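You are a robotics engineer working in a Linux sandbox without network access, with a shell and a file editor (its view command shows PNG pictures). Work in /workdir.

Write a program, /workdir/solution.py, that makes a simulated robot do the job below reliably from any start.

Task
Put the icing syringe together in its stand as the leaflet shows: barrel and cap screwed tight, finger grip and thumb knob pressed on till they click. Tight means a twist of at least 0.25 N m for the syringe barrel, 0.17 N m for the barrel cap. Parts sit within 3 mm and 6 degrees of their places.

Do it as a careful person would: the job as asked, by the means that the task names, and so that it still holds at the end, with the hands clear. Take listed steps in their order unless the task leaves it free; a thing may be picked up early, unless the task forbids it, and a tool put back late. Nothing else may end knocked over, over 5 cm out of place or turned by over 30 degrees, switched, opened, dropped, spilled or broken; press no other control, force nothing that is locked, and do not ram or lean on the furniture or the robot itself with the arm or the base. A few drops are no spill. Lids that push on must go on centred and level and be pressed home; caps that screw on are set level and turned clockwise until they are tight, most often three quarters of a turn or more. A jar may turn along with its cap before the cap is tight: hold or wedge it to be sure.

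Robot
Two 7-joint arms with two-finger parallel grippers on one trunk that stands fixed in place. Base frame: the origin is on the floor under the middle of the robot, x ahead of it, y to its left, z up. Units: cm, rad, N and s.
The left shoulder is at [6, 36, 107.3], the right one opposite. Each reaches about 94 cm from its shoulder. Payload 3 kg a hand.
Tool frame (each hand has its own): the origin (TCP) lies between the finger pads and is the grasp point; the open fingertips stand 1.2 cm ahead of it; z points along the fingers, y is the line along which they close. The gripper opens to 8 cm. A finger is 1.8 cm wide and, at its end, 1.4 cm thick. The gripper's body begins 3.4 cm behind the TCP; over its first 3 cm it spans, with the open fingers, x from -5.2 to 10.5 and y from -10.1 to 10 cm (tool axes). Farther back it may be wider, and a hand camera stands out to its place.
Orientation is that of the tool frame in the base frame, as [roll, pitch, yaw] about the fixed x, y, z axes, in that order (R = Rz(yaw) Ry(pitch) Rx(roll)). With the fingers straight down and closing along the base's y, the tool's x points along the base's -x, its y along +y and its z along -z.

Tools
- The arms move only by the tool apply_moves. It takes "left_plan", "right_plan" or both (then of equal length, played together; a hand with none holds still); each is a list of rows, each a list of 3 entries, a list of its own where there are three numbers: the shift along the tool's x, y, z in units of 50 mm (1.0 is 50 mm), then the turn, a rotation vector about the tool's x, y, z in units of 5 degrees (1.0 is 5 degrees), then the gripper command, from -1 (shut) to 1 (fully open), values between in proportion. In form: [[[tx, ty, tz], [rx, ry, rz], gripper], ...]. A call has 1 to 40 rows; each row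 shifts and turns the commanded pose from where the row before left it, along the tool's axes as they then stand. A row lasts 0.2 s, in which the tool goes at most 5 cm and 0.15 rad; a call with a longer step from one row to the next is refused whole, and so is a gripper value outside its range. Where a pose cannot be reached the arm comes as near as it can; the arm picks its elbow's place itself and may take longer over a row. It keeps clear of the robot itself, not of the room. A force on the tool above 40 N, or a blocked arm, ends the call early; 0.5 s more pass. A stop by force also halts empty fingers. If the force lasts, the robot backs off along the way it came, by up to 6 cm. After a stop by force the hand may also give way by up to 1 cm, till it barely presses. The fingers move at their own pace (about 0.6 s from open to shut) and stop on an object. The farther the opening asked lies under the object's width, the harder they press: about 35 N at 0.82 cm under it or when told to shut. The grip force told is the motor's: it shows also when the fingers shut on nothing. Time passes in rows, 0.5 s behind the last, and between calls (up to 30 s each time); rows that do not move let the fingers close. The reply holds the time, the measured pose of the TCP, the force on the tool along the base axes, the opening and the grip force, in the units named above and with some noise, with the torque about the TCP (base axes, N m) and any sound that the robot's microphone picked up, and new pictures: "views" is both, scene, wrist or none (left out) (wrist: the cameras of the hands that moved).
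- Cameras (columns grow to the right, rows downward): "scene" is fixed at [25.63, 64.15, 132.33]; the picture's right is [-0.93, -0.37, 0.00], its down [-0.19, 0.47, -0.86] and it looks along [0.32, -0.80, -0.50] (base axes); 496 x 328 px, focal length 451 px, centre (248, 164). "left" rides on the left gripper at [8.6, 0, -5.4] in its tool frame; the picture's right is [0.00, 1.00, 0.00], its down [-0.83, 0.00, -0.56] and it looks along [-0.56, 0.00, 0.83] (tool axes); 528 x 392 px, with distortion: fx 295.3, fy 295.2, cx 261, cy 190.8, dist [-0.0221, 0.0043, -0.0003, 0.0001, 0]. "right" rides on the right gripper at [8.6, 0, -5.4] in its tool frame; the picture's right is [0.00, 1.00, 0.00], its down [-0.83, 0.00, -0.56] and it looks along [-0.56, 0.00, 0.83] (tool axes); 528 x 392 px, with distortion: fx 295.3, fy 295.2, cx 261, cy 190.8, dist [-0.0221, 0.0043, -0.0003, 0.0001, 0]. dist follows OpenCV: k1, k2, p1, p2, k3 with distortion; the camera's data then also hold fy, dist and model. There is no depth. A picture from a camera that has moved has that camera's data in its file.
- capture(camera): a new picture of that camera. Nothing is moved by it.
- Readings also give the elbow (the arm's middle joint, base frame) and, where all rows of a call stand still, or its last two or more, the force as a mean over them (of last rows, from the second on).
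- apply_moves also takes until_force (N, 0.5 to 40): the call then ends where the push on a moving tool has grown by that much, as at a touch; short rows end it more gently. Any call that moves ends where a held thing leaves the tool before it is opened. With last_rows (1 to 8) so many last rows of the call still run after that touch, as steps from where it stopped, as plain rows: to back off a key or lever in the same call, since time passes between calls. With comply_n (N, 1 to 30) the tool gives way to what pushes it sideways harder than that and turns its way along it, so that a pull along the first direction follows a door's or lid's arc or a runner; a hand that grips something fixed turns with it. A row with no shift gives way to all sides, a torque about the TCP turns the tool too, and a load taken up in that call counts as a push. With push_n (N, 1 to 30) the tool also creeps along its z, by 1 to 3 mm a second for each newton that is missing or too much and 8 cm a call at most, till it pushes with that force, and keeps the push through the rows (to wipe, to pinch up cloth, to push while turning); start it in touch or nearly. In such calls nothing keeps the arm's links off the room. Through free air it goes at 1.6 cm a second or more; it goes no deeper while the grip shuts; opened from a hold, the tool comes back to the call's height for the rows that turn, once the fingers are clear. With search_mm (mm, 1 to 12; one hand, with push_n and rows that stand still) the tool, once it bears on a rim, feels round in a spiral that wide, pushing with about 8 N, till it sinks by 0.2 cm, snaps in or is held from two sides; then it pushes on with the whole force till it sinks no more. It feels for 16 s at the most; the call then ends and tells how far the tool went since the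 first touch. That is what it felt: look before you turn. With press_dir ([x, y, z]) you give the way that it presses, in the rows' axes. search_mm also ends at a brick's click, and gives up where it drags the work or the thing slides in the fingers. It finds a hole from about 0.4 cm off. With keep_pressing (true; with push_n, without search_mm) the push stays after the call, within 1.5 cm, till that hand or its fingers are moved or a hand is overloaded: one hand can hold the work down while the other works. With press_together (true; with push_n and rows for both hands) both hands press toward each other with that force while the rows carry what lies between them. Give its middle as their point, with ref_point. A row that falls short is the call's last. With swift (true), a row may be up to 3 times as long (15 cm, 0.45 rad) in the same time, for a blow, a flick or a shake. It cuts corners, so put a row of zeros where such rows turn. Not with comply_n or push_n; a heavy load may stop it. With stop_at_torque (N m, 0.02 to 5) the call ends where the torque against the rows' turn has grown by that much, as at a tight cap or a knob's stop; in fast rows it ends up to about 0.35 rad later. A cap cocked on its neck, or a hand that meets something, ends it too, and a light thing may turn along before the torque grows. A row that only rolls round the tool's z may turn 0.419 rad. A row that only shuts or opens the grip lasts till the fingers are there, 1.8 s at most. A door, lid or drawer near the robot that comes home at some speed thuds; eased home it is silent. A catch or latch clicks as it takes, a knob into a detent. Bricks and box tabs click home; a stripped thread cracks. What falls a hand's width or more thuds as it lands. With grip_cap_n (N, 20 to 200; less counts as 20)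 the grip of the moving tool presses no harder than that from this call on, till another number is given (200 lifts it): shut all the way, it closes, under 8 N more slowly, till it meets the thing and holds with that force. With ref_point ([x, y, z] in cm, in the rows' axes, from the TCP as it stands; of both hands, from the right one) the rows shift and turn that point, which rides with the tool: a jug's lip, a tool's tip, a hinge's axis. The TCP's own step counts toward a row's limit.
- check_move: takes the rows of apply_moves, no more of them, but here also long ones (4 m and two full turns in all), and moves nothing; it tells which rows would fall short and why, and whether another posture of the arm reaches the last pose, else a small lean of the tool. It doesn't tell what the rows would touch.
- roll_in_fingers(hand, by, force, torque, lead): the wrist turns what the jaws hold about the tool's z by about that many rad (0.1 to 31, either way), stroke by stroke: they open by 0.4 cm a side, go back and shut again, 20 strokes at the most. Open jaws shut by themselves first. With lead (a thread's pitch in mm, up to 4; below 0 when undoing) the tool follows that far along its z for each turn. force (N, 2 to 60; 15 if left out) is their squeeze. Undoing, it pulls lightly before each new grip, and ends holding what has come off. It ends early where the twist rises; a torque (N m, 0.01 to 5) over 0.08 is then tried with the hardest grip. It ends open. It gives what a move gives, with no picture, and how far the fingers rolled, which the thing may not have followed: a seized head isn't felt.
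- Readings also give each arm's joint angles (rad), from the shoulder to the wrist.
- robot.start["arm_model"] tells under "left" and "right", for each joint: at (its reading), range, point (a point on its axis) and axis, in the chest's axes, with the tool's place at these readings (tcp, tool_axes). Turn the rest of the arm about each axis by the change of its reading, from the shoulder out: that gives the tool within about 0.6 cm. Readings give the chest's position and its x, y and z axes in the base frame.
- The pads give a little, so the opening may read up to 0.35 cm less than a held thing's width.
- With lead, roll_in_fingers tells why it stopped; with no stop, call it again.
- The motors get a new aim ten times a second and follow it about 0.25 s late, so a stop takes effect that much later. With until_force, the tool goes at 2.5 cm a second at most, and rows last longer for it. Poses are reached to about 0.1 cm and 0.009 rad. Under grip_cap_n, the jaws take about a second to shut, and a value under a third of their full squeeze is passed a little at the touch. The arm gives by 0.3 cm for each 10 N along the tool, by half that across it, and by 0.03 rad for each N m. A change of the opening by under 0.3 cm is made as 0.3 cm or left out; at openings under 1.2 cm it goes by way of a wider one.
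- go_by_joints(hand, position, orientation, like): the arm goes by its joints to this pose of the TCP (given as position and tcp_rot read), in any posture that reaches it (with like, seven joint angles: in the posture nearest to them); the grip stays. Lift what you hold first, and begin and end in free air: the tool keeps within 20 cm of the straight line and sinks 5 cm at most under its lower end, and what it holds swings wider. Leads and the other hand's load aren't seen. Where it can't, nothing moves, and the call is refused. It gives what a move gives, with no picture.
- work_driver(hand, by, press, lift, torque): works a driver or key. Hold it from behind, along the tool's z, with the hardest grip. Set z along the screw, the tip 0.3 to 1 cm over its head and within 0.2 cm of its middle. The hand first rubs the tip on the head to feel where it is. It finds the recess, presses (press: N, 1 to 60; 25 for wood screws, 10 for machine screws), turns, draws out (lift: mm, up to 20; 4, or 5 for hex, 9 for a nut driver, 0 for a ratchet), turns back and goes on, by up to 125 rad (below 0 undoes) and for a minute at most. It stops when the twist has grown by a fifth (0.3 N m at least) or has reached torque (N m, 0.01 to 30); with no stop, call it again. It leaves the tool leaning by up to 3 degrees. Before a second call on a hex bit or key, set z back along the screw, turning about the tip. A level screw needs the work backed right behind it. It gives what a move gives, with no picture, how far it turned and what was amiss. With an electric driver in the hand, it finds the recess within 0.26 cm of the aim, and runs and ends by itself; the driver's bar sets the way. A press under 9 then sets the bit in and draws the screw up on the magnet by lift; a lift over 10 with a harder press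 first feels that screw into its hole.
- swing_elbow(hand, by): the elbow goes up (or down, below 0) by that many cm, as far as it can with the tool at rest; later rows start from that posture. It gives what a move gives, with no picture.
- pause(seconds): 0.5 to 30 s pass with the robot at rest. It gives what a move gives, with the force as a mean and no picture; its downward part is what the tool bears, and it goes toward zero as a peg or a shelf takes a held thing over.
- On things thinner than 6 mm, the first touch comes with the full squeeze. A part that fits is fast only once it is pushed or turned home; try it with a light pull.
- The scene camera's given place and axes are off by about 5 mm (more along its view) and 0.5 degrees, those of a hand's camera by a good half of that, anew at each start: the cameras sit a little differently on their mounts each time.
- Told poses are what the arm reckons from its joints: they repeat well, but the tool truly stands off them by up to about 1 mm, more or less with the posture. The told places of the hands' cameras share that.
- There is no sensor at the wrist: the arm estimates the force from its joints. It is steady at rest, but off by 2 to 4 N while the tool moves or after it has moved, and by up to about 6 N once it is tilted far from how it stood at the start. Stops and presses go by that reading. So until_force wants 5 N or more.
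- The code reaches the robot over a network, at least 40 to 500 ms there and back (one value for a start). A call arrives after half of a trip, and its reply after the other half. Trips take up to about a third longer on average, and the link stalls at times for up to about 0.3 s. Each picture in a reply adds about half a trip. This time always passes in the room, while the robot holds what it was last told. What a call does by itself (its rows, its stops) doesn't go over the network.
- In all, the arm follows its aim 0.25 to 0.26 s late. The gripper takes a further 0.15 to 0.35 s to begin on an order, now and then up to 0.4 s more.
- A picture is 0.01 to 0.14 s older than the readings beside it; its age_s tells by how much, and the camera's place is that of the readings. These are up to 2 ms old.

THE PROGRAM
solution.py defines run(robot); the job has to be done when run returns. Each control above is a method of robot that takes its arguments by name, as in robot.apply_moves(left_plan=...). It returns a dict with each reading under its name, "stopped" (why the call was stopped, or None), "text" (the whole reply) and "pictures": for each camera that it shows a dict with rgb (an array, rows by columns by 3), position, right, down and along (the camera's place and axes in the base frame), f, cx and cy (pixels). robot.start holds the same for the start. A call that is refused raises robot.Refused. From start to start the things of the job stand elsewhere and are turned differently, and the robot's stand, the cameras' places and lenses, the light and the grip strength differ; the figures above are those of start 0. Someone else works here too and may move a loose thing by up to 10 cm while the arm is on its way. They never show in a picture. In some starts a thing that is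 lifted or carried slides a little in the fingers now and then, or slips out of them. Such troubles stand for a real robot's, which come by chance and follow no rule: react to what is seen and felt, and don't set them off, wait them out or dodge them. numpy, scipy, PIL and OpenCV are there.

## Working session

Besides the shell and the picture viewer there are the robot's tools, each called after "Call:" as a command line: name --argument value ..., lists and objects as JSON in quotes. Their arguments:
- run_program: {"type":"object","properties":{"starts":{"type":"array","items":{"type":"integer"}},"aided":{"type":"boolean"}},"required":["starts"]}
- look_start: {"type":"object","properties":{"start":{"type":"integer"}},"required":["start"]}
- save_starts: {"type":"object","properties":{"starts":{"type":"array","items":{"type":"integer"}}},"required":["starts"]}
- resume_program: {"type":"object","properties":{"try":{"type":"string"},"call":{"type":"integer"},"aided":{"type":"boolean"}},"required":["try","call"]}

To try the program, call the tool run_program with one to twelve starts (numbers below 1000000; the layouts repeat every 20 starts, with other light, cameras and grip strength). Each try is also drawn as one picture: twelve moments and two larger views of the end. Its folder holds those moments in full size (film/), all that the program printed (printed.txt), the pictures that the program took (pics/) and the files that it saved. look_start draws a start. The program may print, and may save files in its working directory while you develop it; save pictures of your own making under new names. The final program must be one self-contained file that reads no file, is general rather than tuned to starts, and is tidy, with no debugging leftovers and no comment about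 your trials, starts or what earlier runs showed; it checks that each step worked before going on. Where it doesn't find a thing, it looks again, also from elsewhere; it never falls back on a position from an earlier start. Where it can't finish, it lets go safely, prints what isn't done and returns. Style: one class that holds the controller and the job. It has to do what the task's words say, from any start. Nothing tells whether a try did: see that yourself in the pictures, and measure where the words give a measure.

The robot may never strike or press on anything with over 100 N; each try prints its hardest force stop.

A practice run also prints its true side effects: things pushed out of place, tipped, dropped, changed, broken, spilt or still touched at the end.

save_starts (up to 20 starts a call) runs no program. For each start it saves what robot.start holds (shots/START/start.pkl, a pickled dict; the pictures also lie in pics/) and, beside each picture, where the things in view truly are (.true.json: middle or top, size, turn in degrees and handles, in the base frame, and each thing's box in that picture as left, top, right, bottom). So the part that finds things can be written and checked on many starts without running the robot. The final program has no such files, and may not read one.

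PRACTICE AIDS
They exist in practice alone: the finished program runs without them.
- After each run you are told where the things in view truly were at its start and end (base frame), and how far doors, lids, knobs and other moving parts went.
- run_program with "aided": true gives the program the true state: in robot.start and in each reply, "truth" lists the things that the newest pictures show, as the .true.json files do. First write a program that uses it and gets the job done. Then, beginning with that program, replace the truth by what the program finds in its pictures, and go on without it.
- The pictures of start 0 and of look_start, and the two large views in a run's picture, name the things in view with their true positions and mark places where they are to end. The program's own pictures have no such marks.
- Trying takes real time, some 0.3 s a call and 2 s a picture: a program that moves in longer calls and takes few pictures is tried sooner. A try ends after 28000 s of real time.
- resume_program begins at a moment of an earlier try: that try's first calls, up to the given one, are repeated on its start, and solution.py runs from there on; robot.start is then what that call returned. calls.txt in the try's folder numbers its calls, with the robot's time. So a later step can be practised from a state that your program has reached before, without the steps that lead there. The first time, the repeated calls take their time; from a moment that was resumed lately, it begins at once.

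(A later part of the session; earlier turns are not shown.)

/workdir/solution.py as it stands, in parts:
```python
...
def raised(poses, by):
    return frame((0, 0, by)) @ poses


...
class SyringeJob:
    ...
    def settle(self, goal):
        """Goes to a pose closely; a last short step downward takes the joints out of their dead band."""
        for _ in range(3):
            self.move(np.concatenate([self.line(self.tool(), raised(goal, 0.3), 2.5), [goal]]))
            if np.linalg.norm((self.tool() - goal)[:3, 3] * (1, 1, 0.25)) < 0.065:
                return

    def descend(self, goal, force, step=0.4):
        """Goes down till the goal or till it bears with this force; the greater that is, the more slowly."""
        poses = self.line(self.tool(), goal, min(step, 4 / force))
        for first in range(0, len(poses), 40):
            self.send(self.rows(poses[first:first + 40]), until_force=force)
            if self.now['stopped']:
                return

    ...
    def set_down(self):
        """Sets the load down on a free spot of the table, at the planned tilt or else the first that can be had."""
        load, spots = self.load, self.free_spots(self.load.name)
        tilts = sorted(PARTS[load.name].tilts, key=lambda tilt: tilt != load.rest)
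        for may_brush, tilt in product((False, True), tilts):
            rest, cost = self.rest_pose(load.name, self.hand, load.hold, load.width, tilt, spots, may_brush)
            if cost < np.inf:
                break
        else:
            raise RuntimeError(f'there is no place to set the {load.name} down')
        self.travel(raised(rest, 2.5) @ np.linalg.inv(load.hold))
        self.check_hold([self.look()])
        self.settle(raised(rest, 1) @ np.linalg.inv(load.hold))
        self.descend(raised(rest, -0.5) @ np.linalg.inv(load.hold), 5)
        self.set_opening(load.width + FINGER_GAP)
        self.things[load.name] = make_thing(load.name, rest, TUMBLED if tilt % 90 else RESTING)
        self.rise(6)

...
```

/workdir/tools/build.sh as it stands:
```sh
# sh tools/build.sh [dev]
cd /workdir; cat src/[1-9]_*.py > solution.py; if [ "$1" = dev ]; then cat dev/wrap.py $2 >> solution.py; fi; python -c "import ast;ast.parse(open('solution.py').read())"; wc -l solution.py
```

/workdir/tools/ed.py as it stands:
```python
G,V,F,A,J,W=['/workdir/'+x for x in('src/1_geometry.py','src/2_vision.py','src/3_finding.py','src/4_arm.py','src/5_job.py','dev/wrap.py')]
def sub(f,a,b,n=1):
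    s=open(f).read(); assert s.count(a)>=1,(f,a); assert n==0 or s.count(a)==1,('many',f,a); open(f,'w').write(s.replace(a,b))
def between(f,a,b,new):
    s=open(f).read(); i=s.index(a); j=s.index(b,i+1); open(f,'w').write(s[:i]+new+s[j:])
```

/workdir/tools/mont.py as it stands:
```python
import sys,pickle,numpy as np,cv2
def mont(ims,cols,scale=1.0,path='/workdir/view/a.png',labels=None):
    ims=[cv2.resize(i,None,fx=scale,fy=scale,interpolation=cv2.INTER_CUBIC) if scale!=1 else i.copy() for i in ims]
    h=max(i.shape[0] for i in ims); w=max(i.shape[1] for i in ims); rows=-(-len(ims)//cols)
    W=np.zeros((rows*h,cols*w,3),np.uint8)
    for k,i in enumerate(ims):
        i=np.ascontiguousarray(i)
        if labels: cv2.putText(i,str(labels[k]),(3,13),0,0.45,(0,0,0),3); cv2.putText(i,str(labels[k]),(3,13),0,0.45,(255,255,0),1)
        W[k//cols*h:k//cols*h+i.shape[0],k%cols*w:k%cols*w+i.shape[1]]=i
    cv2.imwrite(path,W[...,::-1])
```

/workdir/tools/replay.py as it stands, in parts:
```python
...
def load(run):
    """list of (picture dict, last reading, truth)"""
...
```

```bash
cd /workdir; grep -B14 -A10 "passed its limit" runs/043_start229/log.txt | cut -c1-240
```

```text
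  #170 picture 41
  search True barrel at [46.03, -0.51, 75.91] tilt 90.0 yaw -158.2 m 0.63 sh 1.00 | true [46.0, -0.5, 76.0] t90 y22 (2.8s)
 is_home False [-10.66, 0.56, -9.96] barrel at [46.03, -0.51, 75.91] tilt 90.0 yaw -158.2 m 0.63 sh 1.00 | true [46.0, -0.5, 76.0] t90 y22
 > pick barrel t258 cpu62 #170 left
  plan left kind 1 slant 75 op 5.1 cost 1.1 rest 0 (0.2s)
  #173 picture 42
  #176 picture 43
  search False barrel at [46.02, -0.68, 75.97] tilt 90.0 yaw -158.7 m 0.45 sh 1.00 | true [46.0, -0.5, 76.0] t90 y22 (4.2s)
  track True barrel at [46.01, -0.67, 75.99] tilt 90.0 yaw -158.7 m 0.44 sh 1.00 | true [46.0, -0.5, 76.0] t90 y22 (4.4s)
  #178 t275 {'until_force': 7} [45.29, 1.3, 76.39] F [0.5, 0.1, -0.4] op 5.11 0.0  
  #179 t277 {'grip_cap_n': 32} [45.22, 1.27, 76.31] F [0.4, 0.2, -0.8] op 3.86 29.9  
 > set_down t278 cpu67 #180 left
  #183 picture 44
  hold change [0.0, 0.0, 0.0] [-0.0, -0.0, -0.0] m0 0.07 max 0.15 barrel at [45.08, 6.0, 81.51] tilt 0.3 yaw 129.9 m 1.00 sh 0.00 | true [44.3, 5.0, 79.2] t8 y-94
  #184 t284 {} [44.94, 5.86, 83.57] F [-1.4, 1.4, 5.8] op 3.66 31.4 stopped in row 2 (left hand): the force on the tool passed its limit at 52 N (the readings are from after the stop); the 
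  !! move RuntimeError('the arm did not get where it was sent')
> draw_back t284 cpu67 #184 left
 #185 t286 {} [44.93, 5.87, 85.5] F [0.5, 1.2, -0.2] op 2.85 0.1 stopped in row 3 (left hand): the held thing left the tool; the commanded pose is now the measured one 
 !! send RuntimeError('the barrel slipped out of the fingers')
> draw_back t286 cpu67 #185 left
> mount barrel t288 cpu67 #186 left
 > find barrel t288 cpu67 #186 left
  #189 picture 45
  #192 picture 46
  #195 picture 47
```

```bash
cd /workdir; python - <<'E'
exec(open('/workdir/tools/ed.py').read())
sub(J,"""        self.settle(raised(rest, 1) @ np.linalg.inv(load.hold))
        self.descend(raised(rest, -0.5) @ np.linalg.inv(load.hold), 5)
""","""        self.descend(raised(rest, 1) @ np.linalg.inv(load.hold), 7)
        self.descend(raised(rest, -0.5) @ np.linalg.inv(load.hold), 5)
""")
E
awk 'length>120' src/*.py; sh tools/build.sh; cp solution.py old/solution_044.py; cp -r src old/src_044; python -m pyflakes solution.py 2>&1 | head; grep -n "print\|open(" solution.py
```

```text
1787 solution.py
python3.13: No module named pyflakes
279:    footprint = np.zeros((2 * reach + 1,) * 2, np.uint8)
280:    footprint[tuple((cells + reach).T)] = 1
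281:    surround = np.float32(cv2.dilate(footprint, np.ones((7, 7))) - cv2.dilate(footprint, np.ones((3, 3))))
1779:            print(f'Not done: {", ".join(left)}; {error}.')
1783:            print(f'Not done: parking the hand; {error}.')
```

Call:
run_program --starts '[246,247,248,249,250,251,252,253,254,255]'

```text
start 246: the program ran to its end; ended at 691 s after 419 calls; force stops 0; side effects: none; picture: runs/044_start246/film.png
truly, at the start (base frame, cm): syringe stand middle [52.4, -4.1, 77.2], turned -87.0 degrees; nozzle ring middle [39.2, 2.2, 75.1], turned -164.0 degrees; star nozzle middle [44.0, 26.4, 76.8], turned 112.0 degrees; silicone seal middle [54.5, 17.1, 78.4], turned -90.0 degrees; syringe plunger middle [42.0, -28.5, 80.7], turned 122.0 degrees; syringe barrel middle [51.0, -20.5, 76.0], turned 127.0 degrees; barrel cap middle [39.5, -8.9, 75.4], turned -133.0 degrees; finger grip middle [42.3, 14.4, 75.3], turned 36.0 degrees; thumb knob middle [68.1, -24.4, 74.9], turned 171.0 degrees; syringe leaflet middle [69.9, 7.3, 88.3], turned -84.0 degrees; nozzle holder middle [54.5, 13.5, 76.2], turned -90.0 degrees; roller cage middle [49.5, 38.4, 74.9], turned -72.0 degrees
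truly, at the end (base frame, cm): syringe stand middle [52.4, -3.9, 77.2], turned -86.0 degrees; nozzle ring middle [52.4, -3.9, 80.7], turned -148.0 degrees; star nozzle middle [52.4, -3.9, 79.8], turned 97.0 degrees; silicone seal middle [52.4, -3.9, 80.6], turned -108.0 degrees; syringe plunger middle [52.4, -3.9, 89.4], turned 117.0 degrees; syringe barrel middle [52.4, -3.9, 85.9], turned 61.0 degrees; barrel cap middle [52.4, -3.9, 91.1], turned 38.0 degrees; finger grip middle [52.4, -3.9, 92.7], turned 93.0 degrees; thumb knob middle [52.4, -3.9, 96.1], turned 161.0 degrees; centre knob middle [40.5, 70.5, 74.7], turned -90.0 degrees; bronze bush middle [42.0, 47.5, 74.9], turned -90.0 degrees; turntable foot middle [51.5, 60.0, 77.1], turned -90.0 degrees; roller cage middle [49.5, 38.4, 74.9], turned -72.0 degrees; small platter middle [50.0, 81.5, 74.9], turned -90.0 degrees; turntable leaflet middle [71.8, 52.5, 88.3], turned -90.0 degrees

start 247: the program ran to its end; ended at 740 s after 441 calls; force stops 0; side effects: none; picture: runs/044_start247/film.png
truly, at the start (base frame, cm): syringe stand middle [50.0, 6.9, 77.2], turned -91.0 degrees; nozzle ring middle [39.4, 18.3, 75.1], turned 147.0 degrees; star nozzle middle [54.4, 15.5, 75.7], turned 115.0 degrees; silicone seal middle [52.1, 29.3, 78.4], turned -97.0 degrees; syringe plunger middle [37.5, 7.5, 80.7], turned -101.0 degrees; syringe barrel middle [38.8, -14.0, 76.0], turned 26.0 degrees; barrel cap middle [37.6, -2.5, 75.4], turned -50.0 degrees; finger grip middle [39.3, 31.0, 75.3], turned -31.0 degrees; thumb knob middle [53.5, -17.3, 74.9], turned 30.0 degrees; syringe leaflet middle [65.7, 5.6, 88.3], turned -91.0 degrees; nozzle holder middle [51.7, 25.7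, 76.2], turned -97.0 degrees; roller cage middle [44.5, 48.4, 74.9], turned -72.0 degrees
truly, at the end (base frame, cm): syringe stand middle [50.3, 7.1, 77.2], turned -97.0 degrees; nozzle ring middle [50.3, 7.0, 80.7], turned 143.0 degrees; star nozzle middle [50.2, 7.0, 79.8], turned 90.0 degrees; silicone seal middle [50.3, 7.0, 80.6], turned -105.0 degrees; syringe plunger middle [50.2, 7.0, 89.4], turned -111.0 degrees; syringe barrel middle [50.3, 7.0, 85.9], turned 112.0 degrees; barrel cap middle [50.3, 7.0, 91.1], turned -167.0 degrees; finger grip middle [50.3, 7.0, 92.7], turned 83.0 degrees; thumb knob middle [50.2, 7.0, 96.1], turned 27.0 degrees; bronze bush middle [37.0, 57.5, 74.9], turned -90.0 degrees; roller cage middle [44.5, 48.4, 74.9], turned -72.0 degrees; turntable foot middle [46.5, 70.0, 77.1], turned -90.0 degrees; centre knob middle [35.5, 80.5, 74.7], turned -90.0 degrees; turntable leaflet middle [66.9, 62.5, 88.3], turned -90.0 degrees

start 248: the program ran to its end; ended at 557 s after 297 calls; force stops 0; side effects: none; picture: runs/044_start248/film.png
truly, at the start (base frame, cm): syringe stand middle [49.1, -7.8, 77.2], turned 146.0 degrees; nozzle ring middle [41.9, 14.2, 75.1], turned 39.0 degrees; star nozzle middle [54.8, 25.1, 76.8], turned 141.0 degrees; silicone seal middle [52.6, 12.4, 78.4], turned -81.0 degrees; syringe plunger middle [35.8, -22.3, 80.7], turned -4.0 degrees; syringe barrel middle [51.6, -22.7, 76.0], turned 66.0 degrees; barrel cap middle [34.8, -14.9, 75.4], turned -13.0 degrees; finger grip middle [36.3, -0.8, 75.3], turned -75.0 degrees; thumb knob middle [41.9, -27.3, 74.9], turned -121.0 degrees; light switch rocker middle [73.5, -20.0, 124.3], turned to 7.0 degrees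 (shut -7.0, open 7.0); nozzle holder middle [53.2, 8.8, 76.2], turned -81.0 degrees; syringe leaflet middle [67.3, -3.9, 88.3], turned -90.0 degrees
truly, at the end (base frame, cm): syringe stand middle [49.1, -7.8, 77.2], turned 155.0 degrees; nozzle ring middle [49.1, -7.8, 80.7], turned 35.0 degrees; star nozzle middle [49.1, -7.7, 79.8], turned 107.0 degrees; silicone seal middle [52.6, 12.4, 78.4], turned -81.0 degrees; syringe plunger middle [35.8, -22.3, 80.7], turned -4.0 degrees; syringe barrel middle [51.6, -22.7, 76.0], turned 66.0 degrees; barrel cap middle [34.8, -14.9, 75.4], turned -13.0 degrees; finger grip middle [36.3, -0.8, 75.3], turned -75.0 degrees; thumb knob middle [41.9, -27.3, 74.9], turned -121.0 degrees; centre knob middle [35.5, 70.5, 74.7], turned -90.0 degrees; bronze bush middle [37.0, 47.5, 74.9], turned -90.0 degrees; turntable foot middle [46.5, 60.0, 77.1], turned -90.0 degrees; turntable leaflet middle [66.9, 52.5, 88.3], turned -90.0 degrees; small platter middle [45.0, 81.5, 74.9], turned -90.0 degrees; roller cage middle [44.9, 36.8, 74.9], turned -80.0 degrees
truly, parts that move: light switch rocker turns from -7 (shut) to 7 (open) degrees: 7 at the start, 7 to 7 on the way, 7 at the end
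Not done: nozzle, seal, barrel, plunger, cap, grip, knob; there is no room for the hand.

start 249: the program ran to its end; ended at 446 s after 171 calls; force stops 0; side effects: none; picture: runs/044_start249/film.png
truly, at the start (base frame, cm): syringe stand middle [56.6, -1.1, 77.2], turned -86.0 degrees; nozzle ring middle [41.8, 11.7, 75.1], turned 126.0 degrees; star nozzle middle [70.7, 22.8, 76.8], turned 171.0 degrees; silicone seal middle [52.7, 21.6, 78.4], turned -86.0 degrees; syringe plunger middle [39.2, -26.8, 80.7], turned -50.0 degrees; syringe barrel middle [44.7, -0.9, 76.0], turned 112.0 degrees; barrel cap middle [58.6, -12.6, 75.4], turned -157.0 degrees; finger grip middle [47.0, -20.3, 75.3], turned -14.0 degrees; thumb knob middle [47.2, -9.8, 74.9], turned -176.0 degrees; nozzle holder middle [53.0, 18.0, 76.2], turned -86.0 degrees; syringe leaflet middle [71.9, -3.0, 88.3], turned -90.0 degrees; roller cage middle [49.5, 38.4, 74.9], turned -72.0 degrees; turntable leaflet middle [71.9, 52.5, 88.3], turned -90.0 degrees; bronze bush middle [42.0, 47.5, 74.9], turned -90.0 degrees
truly, at the end (base frame, cm): syringe stand middle [56.6, -1.1, 77.2], turned -86.0 degrees; nozzle ring middle [56.6, -1.1, 80.7], turned -27.0 degrees; star nozzle middle [70.7, 19.4, 75.6], turned 84.0 degrees; silicone seal middle [52.7, 21.6, 78.4], turned -86.0 degrees; syringe plunger middle [39.2, -26.8, 80.7], turned -50.0 degrees; syringe barrel middle [44.7, -0.9, 76.0], turned 112.0 degrees; barrel cap middle [58.6, -12.6, 75.4], turned -157.0 degrees; finger grip middle [47.0, -20.3, 75.3], turned -14.0 degrees; thumb knob middle [47.2, -9.8, 74.9], turned -176.0 degrees; centre knob middle [40.5, 70.5, 74.7], turned -90.0 degrees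; bronze bush middle [42.0, 47.5, 74.9], turned -90.0 degrees; turntable foot middle [51.5, 60.0, 77.1], turned -90.0 degrees; roller cage middle [49.5, 38.4, 74.9], turned -72.0 degrees; small platter middle [50.0, 81.5, 74.9], turned -90.0 degrees; turntable leaflet middle [71.9, 52.5, 88.3], turned -90.0 degrees
Not done: nozzle, seal, barrel, plunger, cap, grip, knob; there is no way to get at the nozzle.

start 250: the program ran to its end; ended at 770 s after 477 calls; force stops 0; side effects: none; picture: runs/044_start250/film.png
truly, at the start (base frame, cm): syringe stand middle [59.7, 2.3, 77.2], turned -88.0 degrees; nozzle ring middle [48.1, -5.3, 75.1], turned -53.0 degrees; star nozzle middle [65.8, -10.2, 76.8], turned -86.0 degrees; silicone seal middle [58.8, 27.1, 78.4], turned -87.0 degrees; syringe plunger middle [56.4, -10.4, 80.7], turned 36.0 degrees; syringe barrel middle [59.8, -22.0, 76.0], turned -100.0 degrees; barrel cap middle [45.5, 5.0, 75.4], turned 165.0 degrees; finger grip middle [49.9, 27.7, 75.3], turned -112.0 degrees; thumb knob middle [48.6, 13.2, 74.9], turned 132.0 degrees; nozzle holder middle [59.0, 23.5, 76.2], turned -87.0 degrees; roller cage middle [54.5, 43.4, 74.9], turned -72.0 degrees; turntable leaflet middle [76.9, 57.5, 88.3], turned -90.0 degrees; syringe leaflet middle [76.9, 2.0, 88.3], turned -90.0 degrees; bronze bush middle [47.0, 52.5, 74.9], turned -90.0 degrees; turntable foot middle [56.5, 65.0, 77.1], turned -90.0 degrees
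truly, at the end (base frame, cm): syringe stand middle [59.8, 2.5, 77.2], turned -91.0 degrees; nozzle ring middle [59.8, 2.5, 80.7], turned -93.0 degrees; star nozzle middle [59.8, 2.5, 79.8], turned 144.0 degrees; silicone seal middle [59.8, 2.5, 80.6], turned 137.0 degrees; syringe plunger middle [59.8, 2.5, 89.4], turned 28.0 degrees; syringe barrel middle [59.8, 2.5, 85.9], turned -62.0 degrees; barrel cap middle [59.8, 2.5, 91.1], turned -7.0 degrees; finger grip middle [59.8, 2.5, 92.7], turned -92.0 degrees; thumb knob middle [59.8, 2.5, 96.1], turned 130.0 degrees; bronze bush middle [47.0, 52.5, 74.9], turned -90.0 degrees; centre knob middle [45.5, 75.5, 74.7], turned -90.0 degrees; turntable foot middle [56.5, 65.0, 77.1], turned -90.0 degrees; roller cage middle [54.5, 43.4, 74.9], turned -72.0 degrees

start 251: the program ran to its end; ended at 745 s after 507 calls; force stops 0; side effects: none; picture: runs/044_start251/film.png
truly, at the start (base frame, cm): syringe stand middle [61.2, 2.1, 77.2], turned -98.0 degrees; nozzle ring middle [48.7, -2.4, 75.1], turned 63.0 degrees; star nozzle middle [50.3, 26.7, 76.8], turned 46.0 degrees; silicone seal middle [59.5, 26.9, 78.4], turned -93.0 degrees; syringe plunger middle [62.8, -16.9, 80.7], turned 92.0 degrees; syringe barrel middle [46.2, -19.1, 76.0], turned -2.0 degrees; barrel cap middle [49.5, -11.3, 75.4], turned -7.0 degrees; finger grip middle [46.8, 7.8, 75.3], turned -107.0 degrees; thumb knob middle [56.6, -22.2, 74.9], turned 98.0 degrees; syringe leaflet middle [77.0, 0.9, 88.3], turned -90.0 degrees; nozzle holder middle [59.3, 23.3, 76.2], turned -93.0 degrees; roller cage middle [54.5, 43.4, 74.9], turned -72.0 degrees
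truly, at the end (base frame, cm): syringe stand middle [61.0, 1.9, 77.2], turned -110.0 degrees; nozzle ring middle [60.9, 1.9, 80.7], turned 10.0 degrees; star nozzle middle [60.9, 2.0, 79.8], turned 52.0 degrees; silicone seal middle [60.9, 2.0, 80.6], turned -141.0 degrees; syringe plunger middle [60.9, 1.9, 89.4], turned 76.0 degrees; syringe barrel middle [60.9, 1.9, 85.9], turned 86.0 degrees; barrel cap middle [60.9, 1.9, 91.1], turned -72.0 degrees; finger grip middle [60.9, 1.9, 92.7], turned -99.0 degrees; thumb knob middle [60.9, 1.9, 96.1], turned 106.0 degrees; bronze bush middle [47.0, 52.5, 74.9], turned -90.0 degrees; centre knob middle [45.5, 75.5, 74.7], turned -90.0 degrees; turntable foot middle [56.5, 65.0, 77.1], turned -90.0 degrees; roller cage middle [54.5, 43.4, 74.9], turned -72.0 degrees

start 252: the program ran to its end; ended at 785 s after 508 calls; force stops 0; side effects: none; picture: runs/044_start252/film.png
truly, at the start (base frame, cm): syringe stand middle [55.6, 8.4, 77.2], turned -79.0 degrees; nozzle ring middle [43.7, 13.3, 75.1], turned -156.0 degrees; star nozzle middle [51.1, -4.7, 76.8], turned 145.0 degrees; silicone seal middle [57.3, 28.0, 78.4], turned -100.0 degrees; syringe plunger middle [56.1, -13.9, 80.7], turned -165.0 degrees; syringe barrel middle [42.6, -11.6, 76.0], turned -103.0 degrees; barrel cap middle [44.5, 4.3, 75.4], turned 88.0 degrees; finger grip middle [41.9, 28.7, 75.3], turned -5.0 degrees; thumb knob middle [38.1, 22.1, 74.9], turned -54.0 degrees; nozzle holder middle [56.7, 24.4, 76.2], turned -100.0 degrees; roller cage middle [49.5, 48.4, 74.9], turned -72.0 degrees; syringe leaflet middle [71.6, 3.3, 88.3], turned -91.0 degrees; turntable leaflet middle [71.8, 62.5, 88.3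], turned -90.0 degrees; bronze bush middle [42.0, 57.5, 74.9], turned -90.0 degrees
truly, at the end (base frame, cm): syringe stand middle [55.7, 8.3, 77.2], turned -72.0 degrees; nozzle ring middle [55.7, 8.3, 80.7], turned -131.0 degrees; silicone seal middle [55.6, 8.2, 80.6], turned -76.0 degrees; syringe plunger middle [55.7, 8.3, 89.4], turned -161.0 degrees; syringe barrel middle [55.7, 8.3, 85.9], turned -30.0 degrees; barrel cap middle [55.7, 8.3, 91.1], turned -8.0 degrees; finger grip middle [55.7, 8.3, 92.7], turned -73.0 degrees; thumb knob middle [55.7, 8.3, 96.1], turned -57.0 degrees; bronze bush middle [42.0, 57.5, 74.9], turned -90.0 degrees; roller cage middle [49.5, 48.4, 74.9], turned -72.0 degrees; turntable foot middle [51.5, 70.0, 77.1], turned -90.0 degrees; centre knob middle [40.5, 80.5, 74.7], turned -90.0 degrees; turntable leaflet middle [71.8, 62.5, 88.3], turned -90.0 degrees

start 253: the program ran to its end; ended at 725 s after 453 calls; force stops 0; side effects: none; picture: runs/044_start253/film.png
truly, at the start (base frame, cm): syringe stand middle [37.2, 3.1, 77.2], turned -82.0 degrees; nozzle ring middle [52.6, -8.4, 75.1], turned -32.0 degrees; star nozzle middle [49.6, 22.8, 76.8], turned 10.0 degrees; silicone seal middle [52.4, 13.9, 78.4], turned -91.0 degrees; syringe plunger middle [51.3, -29.4, 80.7], turned -149.0 degrees; syringe barrel middle [39.5, -13.5, 76.0], turned -67.0 degrees; barrel cap middle [37.7, -26.2, 75.4], turned 170.0 degrees; finger grip middle [41.7, 21.5, 75.3], turned 124.0 degrees; thumb knob middle [48.5, -21.2, 74.9], turned -57.0 degrees; syringe leaflet middle [66.7, -3.2, 88.3], turned -91.0 degrees; nozzle holder middle [52.4, 10.3, 76.2], turned -91.0 degrees
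truly, at the end (base frame, cm): syringe stand middle [37.7, 3.0, 77.2], turned -98.0 degrees; nozzle ring middle [37.7, 3.0, 80.7], turned -40.0 degrees; star nozzle middle [37.7, 2.9, 79.8], turned -138.0 degrees; silicone seal middle [37.6, 2.9, 80.6], turned 116.0 degrees; syringe plunger middle [37.7, 2.9, 89.4], turned -166.0 degrees; syringe barrel middle [37.7, 3.0, 85.9], turned -84.0 degrees; barrel cap middle [37.7, 3.0, 91.1], turned -1.0 degrees; finger grip middle [37.7, 3.0, 92.7], turned -108.0 degrees; thumb knob middle [37.7, 2.9, 96.1], turned -59.0 degrees; bronze bush middle [37.0, 47.5, 74.9], turned -90.0 degrees; centre knob middle [35.5, 70.5, 74.7], turned -90.0 degrees; turntable foot middle [46.5, 60.0, 77.1], turned -90.0 degrees; turntable leaflet middle [66.8, 52.5, 88.3], turned -90.0 degrees; roller cage middle [44.5, 38.4, 74.9], turned -72.0 degrees; small platter middle [45.0, 81.5, 74.9], turned -90.0 degrees

start 254: the program ran to its end; ended at 726 s after 426 calls; force stops 0; side effects: none; picture: runs/044_start254/film.png
truly, at the start (base frame, cm): syringe stand middle [51.2, 12.7, 77.2], turned -86.0 degrees; nozzle ring middle [67.9, 40.0, 75.1], turned -164.0 degrees; star nozzle middle [41.1, 28.9, 76.8], turned 103.0 degrees; silicone seal middle [53.3, 35.2, 78.4], turned -120.0 degrees; syringe plunger middle [58.7, -10.0, 80.7], turned -40.0 degrees; syringe barrel middle [49.7, -8.6, 76.0], turned 89.0 degrees; barrel cap middle [45.8, 2.1, 75.4], turned -88.0 degrees; finger grip middle [39.2, 12.8, 75.3], turned 47.0 degrees; thumb knob middle [39.7, 5.4, 74.9], turned 148.0 degrees; nozzle holder middle [51.5, 32.0, 76.2], turned -120.0 degrees; syringe leaflet middle [70.9, 10.6,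 88.3], turned -91.0 degrees; roller cage middle [49.5, 53.4, 74.9], turned -72.0 degrees
truly, at the end (base frame, cm): syringe stand middle [51.3, 12.9, 77.2], turned -92.0 degrees; nozzle ring middle [51.3, 12.9, 80.7], turned -151.0 degrees; silicone seal middle [51.3, 12.9, 80.6], turned -28.0 degrees; syringe plunger middle [51.3, 12.8, 89.4], turned -41.0 degrees; syringe barrel middle [51.3, 12.9, 85.9], turned 105.0 degrees; barrel cap middle [51.3, 12.9, 91.1], turned 90.0 degrees; finger grip middle [51.3, 12.9, 92.7], turned 86.0 degrees; thumb knob middle [51.3, 12.8, 96.1], turned 153.0 degrees; bronze bush middle [42.0, 62.5, 74.9], turned -90.0 degrees; roller cage middle [49.5, 53.4, 74.9], turned -72.0 degrees; turntable foot middle [51.5, 75.0, 77.1], turned -90.0 degrees; centre knob middle [40.5, 85.5, 74.7], turned -90.0 degrees; turntable leaflet middle [71.8, 67.5, 88.3], turned -90.0 degrees

start 255: the program ran to its end; ended at 808 s after 546 calls; force stops 0; side effects: none; picture: runs/044_start255/film.png
truly, at the start (base frame, cm): syringe stand middle [49.0, -8.0, 77.2], turned -90.0 degrees; nozzle ring middle [53.6, -18.7, 75.1], turned 175.0 degrees; star nozzle middle [37.8, 18.7, 76.8], turned -64.0 degrees; silicone seal middle [47.0, 11.9, 78.4], turned -87.0 degrees; syringe plunger middle [43.8, -26.0, 80.7], turned -1.0 degrees; syringe barrel middle [54.4, 9.0, 76.0], turned 94.0 degrees; barrel cap middle [36.0, -23.0, 75.4], turned -101.0 degrees; finger grip middle [35.4, -12.5, 75.3], turned 87.0 degrees; thumb knob middle [36.5, 8.1, 74.9], turned -52.0 degrees; syringe leaflet middle [66.9, -8.0, 88.3], turned -90.0 degrees; nozzle holder middle [47.1, 8.3, 76.2], turned -87.0 degrees;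 turntable leaflet middle [66.8, 47.5, 88.3], turned -90.0 degrees; roller cage middle [44.5, 33.4, 74.9], turned -72.0 degrees
truly, at the end (base frame, cm): syringe stand middle [48.9, -7.9, 77.2], turned -95.0 degrees; nozzle ring middle [48.9, -7.9, 80.7], turned 146.0 degrees; star nozzle middle [49.0, -7.9, 79.8], turned 130.0 degrees; silicone seal middle [48.9, -8.0, 80.6], turned 115.0 degrees; syringe plunger middle [48.9, -8.0, 89.4], turned 2.0 degrees; syringe barrel middle [48.9, -7.9, 85.9], turned 162.0 degrees; barrel cap middle [48.9, -7.9, 91.1], turned 84.0 degrees; finger grip middle [48.9, -7.9, 92.7], turned 87.0 degrees; thumb knob middle [48.9, -8.0, 96.1], turned -45.0 degrees; centre knob middle [35.5, 65.5, 74.7], turned -90.0 degrees; turntable foot middle [46.5, 55.0, 77.1], turned -90.0 degrees; bronze bush middle [37.0, 42.5, 74.9], turned -90.0 degrees; small platter middle [45.0, 76.5, 74.9], turned -90.0 degrees; turntable leaflet middle [66.8, 47.5, 88.3], turned -90.0 degrees; roller cage middle [44.5, 33.4, 74.9], turned -72.0 degrees; turntable roller middle [60.6, 74.5, 75.9], turned -90.0 degrees
```

```bash
cd /workdir; cat tools/plain.py; awk '{print $4}' runs/044_start248/calls.txt | sort | uniq -c; sed -n 50,200p runs/044_start248/calls.txt | awk '{printf "%s:%s:%s ", $1,$2,substr($4,1,3)}'; echo; echo; sed -n 45,175p runs/044_start249/calls.txt | awk '{printf "%s:%s:%s ", $1,$2,substr($4,1,3)}'
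```

```text
# views of an unaided run
import sys,glob,json; sys.path[:0]=['/workdir/tools']
exec(''.join(open(f).read() for f in sorted(glob.glob('/workdir/src/[1-9]_*.py'))))
from mont import mont
CAM=frame(CAMERA_PLACE,square([[0,1,0],[-.83,0,-.56],[-.56,0,.83]]))
def load_plain(run,opening=4.):
    cams={h:Record(mount=np.eye(4),wood=None) for h in SIDE}; V={}
    for f in sorted(f for f in glob.glob('/workdir/runs/%s/pics/*.json'%run) if 'scene' not in f and '/000_' not in f):
        p=json.load(open(f)); p['rgb']=cv2.imread(f[:-4]+'png')[...,::-1].copy(); n,h=f.split('/')[-1][:-5].split('_')
        told=frame(p['position'],square([p['right'],p['down'],p['along']]))
        V[int(n)]=make_view(p,cams[h],8. if len(V)<14 else opening,told@np.linalg.inv(CAM)); V[int(n)].hand=h
    L=list(V.values())
    for h,c in cams.items(): c.wood=wood_chroma([v for v in L[:8] if v.hand==h])
    return V,cams
def job_for(run,s):
    import pickle
    V,cams=load_plain(run); L=list(V.values())
    job=SyringeJob(Record(start=pickle.load(open('/workdir/shots/%d/start.pkl'%s,'rb')))); job.cameras=cams
    views,close=L[:8],L[8:14]; job.map_room(views)
    for n in('stand','ring','cap','knob'): job.search(n,views,0.2)
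    marks={n:rested(t,PINNED) for n,t in job.things.items() if abs(t.pose[2,2])>.99}
    for _ in range(2): fit(list(marks.values()),views+close,job.leaflets,(5,4,3,2,1.5,1,.8),list(cams.values()))
    job.things={'stand':altered(marks['stand'],slack=RESTING)}
    for v in L: v.pose=v.told@v.camera.mount
    return job,V
def desc(t): return '%s at %s tilt %.0f m %.2f sh %.2f'%(t.name,np.round(middle_of(t),2).tolist(),angle(t.pose[:3,2],Z),t.match,t.shown)+(' score %.2f'%t.score if hasattr(t,'score') else '')
def draw(v,things,crop=None,scale=2):
    im=cv2.resize(v.rgb,None,fx=scale,fy=scale,interpolation=cv2.INTER_CUBIC)
    for t in things:
        i,_=outline(t,v,())
        for p in project(v,apply(t.pose,t.shape.at[i])): cv2.circle(im,tuple(((p+.5)*scale-.5).round().astype(int)),1,(0,255,0),-1)
    return im if crop is None else im[crop[1]*scale:crop[3]*scale,crop[0]*scale:crop[2]*scale]
    146 apply_moves
     68 capture
     82 check_move
      1 go_by_joints
50:102.4:app 51:102.7:che 52:107.8:app 53:108.0:cap 54:108.4:che 55:112.1:app 56:112.4:cap 57:114.1:app 58:116.3:app 59:117.8:app 60:119.2:app 61:119.5:che 62:122.0:app 63:122.3:cap 64:122.7:che 65:125.7:app 66:125.9:cap 67:127.7:app 68:128.9:app 69:130.0:app 70:132.1:app 71:133.6:app 72:135.1:app 73:136.7:app 74:137.0:che 75:139.9:app 76:140.2:cap 77:140.6:che 78:143.5:app 79:143.8:cap 80:144.6:che 81:148.3:app 82:148.6:che 83:151.9:app 84:152.1:cap 85:152.6:che 86:155.5:app 87:155.8:cap 88:157.5:app 89:159.6:app 90:161.6:app 91:162.9:app 92:165.3:app 93:165.8:che 94:167.8:app 95:168.0:cap 96:168.4:che 97:170.8:app 98:171.0:cap 99:175.8:che 100:178.6:app 101:178.8:cap 102:179.2:che 103:182.8:app 104:183.0:cap 105:183.4:che 106:188.4:app 107:188.6:cap 108:191.5:che 109:193.2:app 110:193.4:cap 111:193.8:che 112:197.3:app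 113:197.6:cap 114:199.5:app 115:201.6:app 116:203.4:app 117:204.8:app 118:205.1:che 119:206.5:app 120:208.8:app 121:209.1:che 122:213.2:app 123:213.5:cap 124:213.9:che 125:219.0:app 126:219.2:cap 127:219.6:che 128:223.3:app 129:223.6:cap 130:226.4:che 131:228.4:app 132:228.6:cap 133:229.0:che 134:232.6:app 135:232.8:cap 136:234.7:app 137:236.9:app 138:238.5:app 139:239.8:app 140:240.5:app 141:240.8:che 142:243.0:app 143:243.3:cap 144:243.7:che 145:247.5:app 146:247.8:cap 147:248.1:che 148:252.3:app 149:252.5:cap 150:257.7:che 151:259.3:app 152:259.6:cap 153:259.9:che 154:263.5:app 155:263.7:cap 156:264.1:che 157:269.3:app 158:269.5:cap 159:287.6:che 160:289.9:app 161:290.4:cap 162:290.8:che 163:294.9:app 164:295.2:cap 165:297.1:app 166:300.9:app 167:304.0:app 168:305.0:app 169:306.5:app 170:309.0:che 171:310.6:app 172:310.8:cap 173:311.2:che 174:315.0:app 175:315.2:cap 176:315.6:che 177:319.4:app 178:319.6:cap 179:337.2:che 180:345.1:app 181:345.4:cap 182:345.8:che 183:349.8:app 184:350.0:cap 185:351.3:app 186:355.3:app 187:356.9:app 188:361.5:app 189:363.0:app 190:363.4:che 191:365.8:app 192:366.0:cap 193:366.4:che 194:369.1:app 195:369.4:cap 196:375.7:che 197:382.9:app 198:383.2:cap 199:383.6:che 200:387.3:app 

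45:84.7:cap 46:85.4:che 47:90.1:app 48:90.6:cap 49:110.7:che 50:114.7:app 51:115.2:cap 52:115.9:che 53:119.1:app 54:119.5:cap 55:121.6:app 56:123.9:app 57:125.5:app 58:127.0:app 59:127.6:che 60:129.4:app 61:132.0:app 62:132.5:che 63:135.1:app 64:135.5:cap 65:136.3:che 66:140.6:app 67:141.1:cap 68:141.8:che 69:146.1:app 70:146.6:cap 71:151.4:che 72:155.2:app 73:155.7:che 74:161.0:app 75:161.4:cap 76:162.1:che 77:165.3:app 78:165.8:cap 79:168.6:app 80:170.9:app 81:173.1:app 82:174.6:app 83:175.2:che 84:180.4:app 85:180.8:cap 86:183.1:app 87:185.1:app 88:186.7:app 89:188.4:app 90:189.1:che 91:191.5:app 92:191.9:cap 93:192.6:che 94:195.8:app 95:196.2:cap 96:198.5:app 97:200.8:app 98:202.9:app 99:204.5:app 100:205.0:che 101:207.4:app 102:207.9:cap 103:208.6:che 104:211.8:app 105:212.3:cap 106:214.6:app 107:216.8:app 108:218.4:app 109:220.2:app 110:220.8:che 111:223.2:app 112:223.7:cap 113:224.4:che 114:227.6:app 115:228.1:cap 116:233.6:che 117:238.4:app 118:238.9:che 119:243.9:app 120:244.4:cap 121:248.4:che 122:253.5:app 123:254.0:che 124:263.8:app 125:264.3:cap 126:267.2:app 127:273.5:che 128:280.0:app 129:280.5:che 130:285.5:app 131:286.0:cap 132:295.6:che 133:301.0:app 134:301.5:cap 135:302.2:che 136:304.6:app 137:305.0:cap 138:306.9:app 139:310.9:app 140:312.6:app 141:317.4:app 142:319.2:app 143:319.8:che 144:323.5:app 145:324.0:cap 146:324.7:che 147:328.2:app 148:328.7:cap 149:340.1:app 150:343.2:cap 151:353.3:app 152:356.4:cap 153:365.0:app 154:367.8:cap 155:374.7:app 156:377.4:cap 157:384.3:app 158:387.0:cap 159:393.6:app 160:396.4:cap 161:403.6:app 162:406.4:cap 163:413.1:app 164:415.9:cap 165:422.7:app 166:425.5:cap 167:432.2:app 168:434.5:cap 169:441.0:app 170:441.5:che 171:445.5:app 
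```

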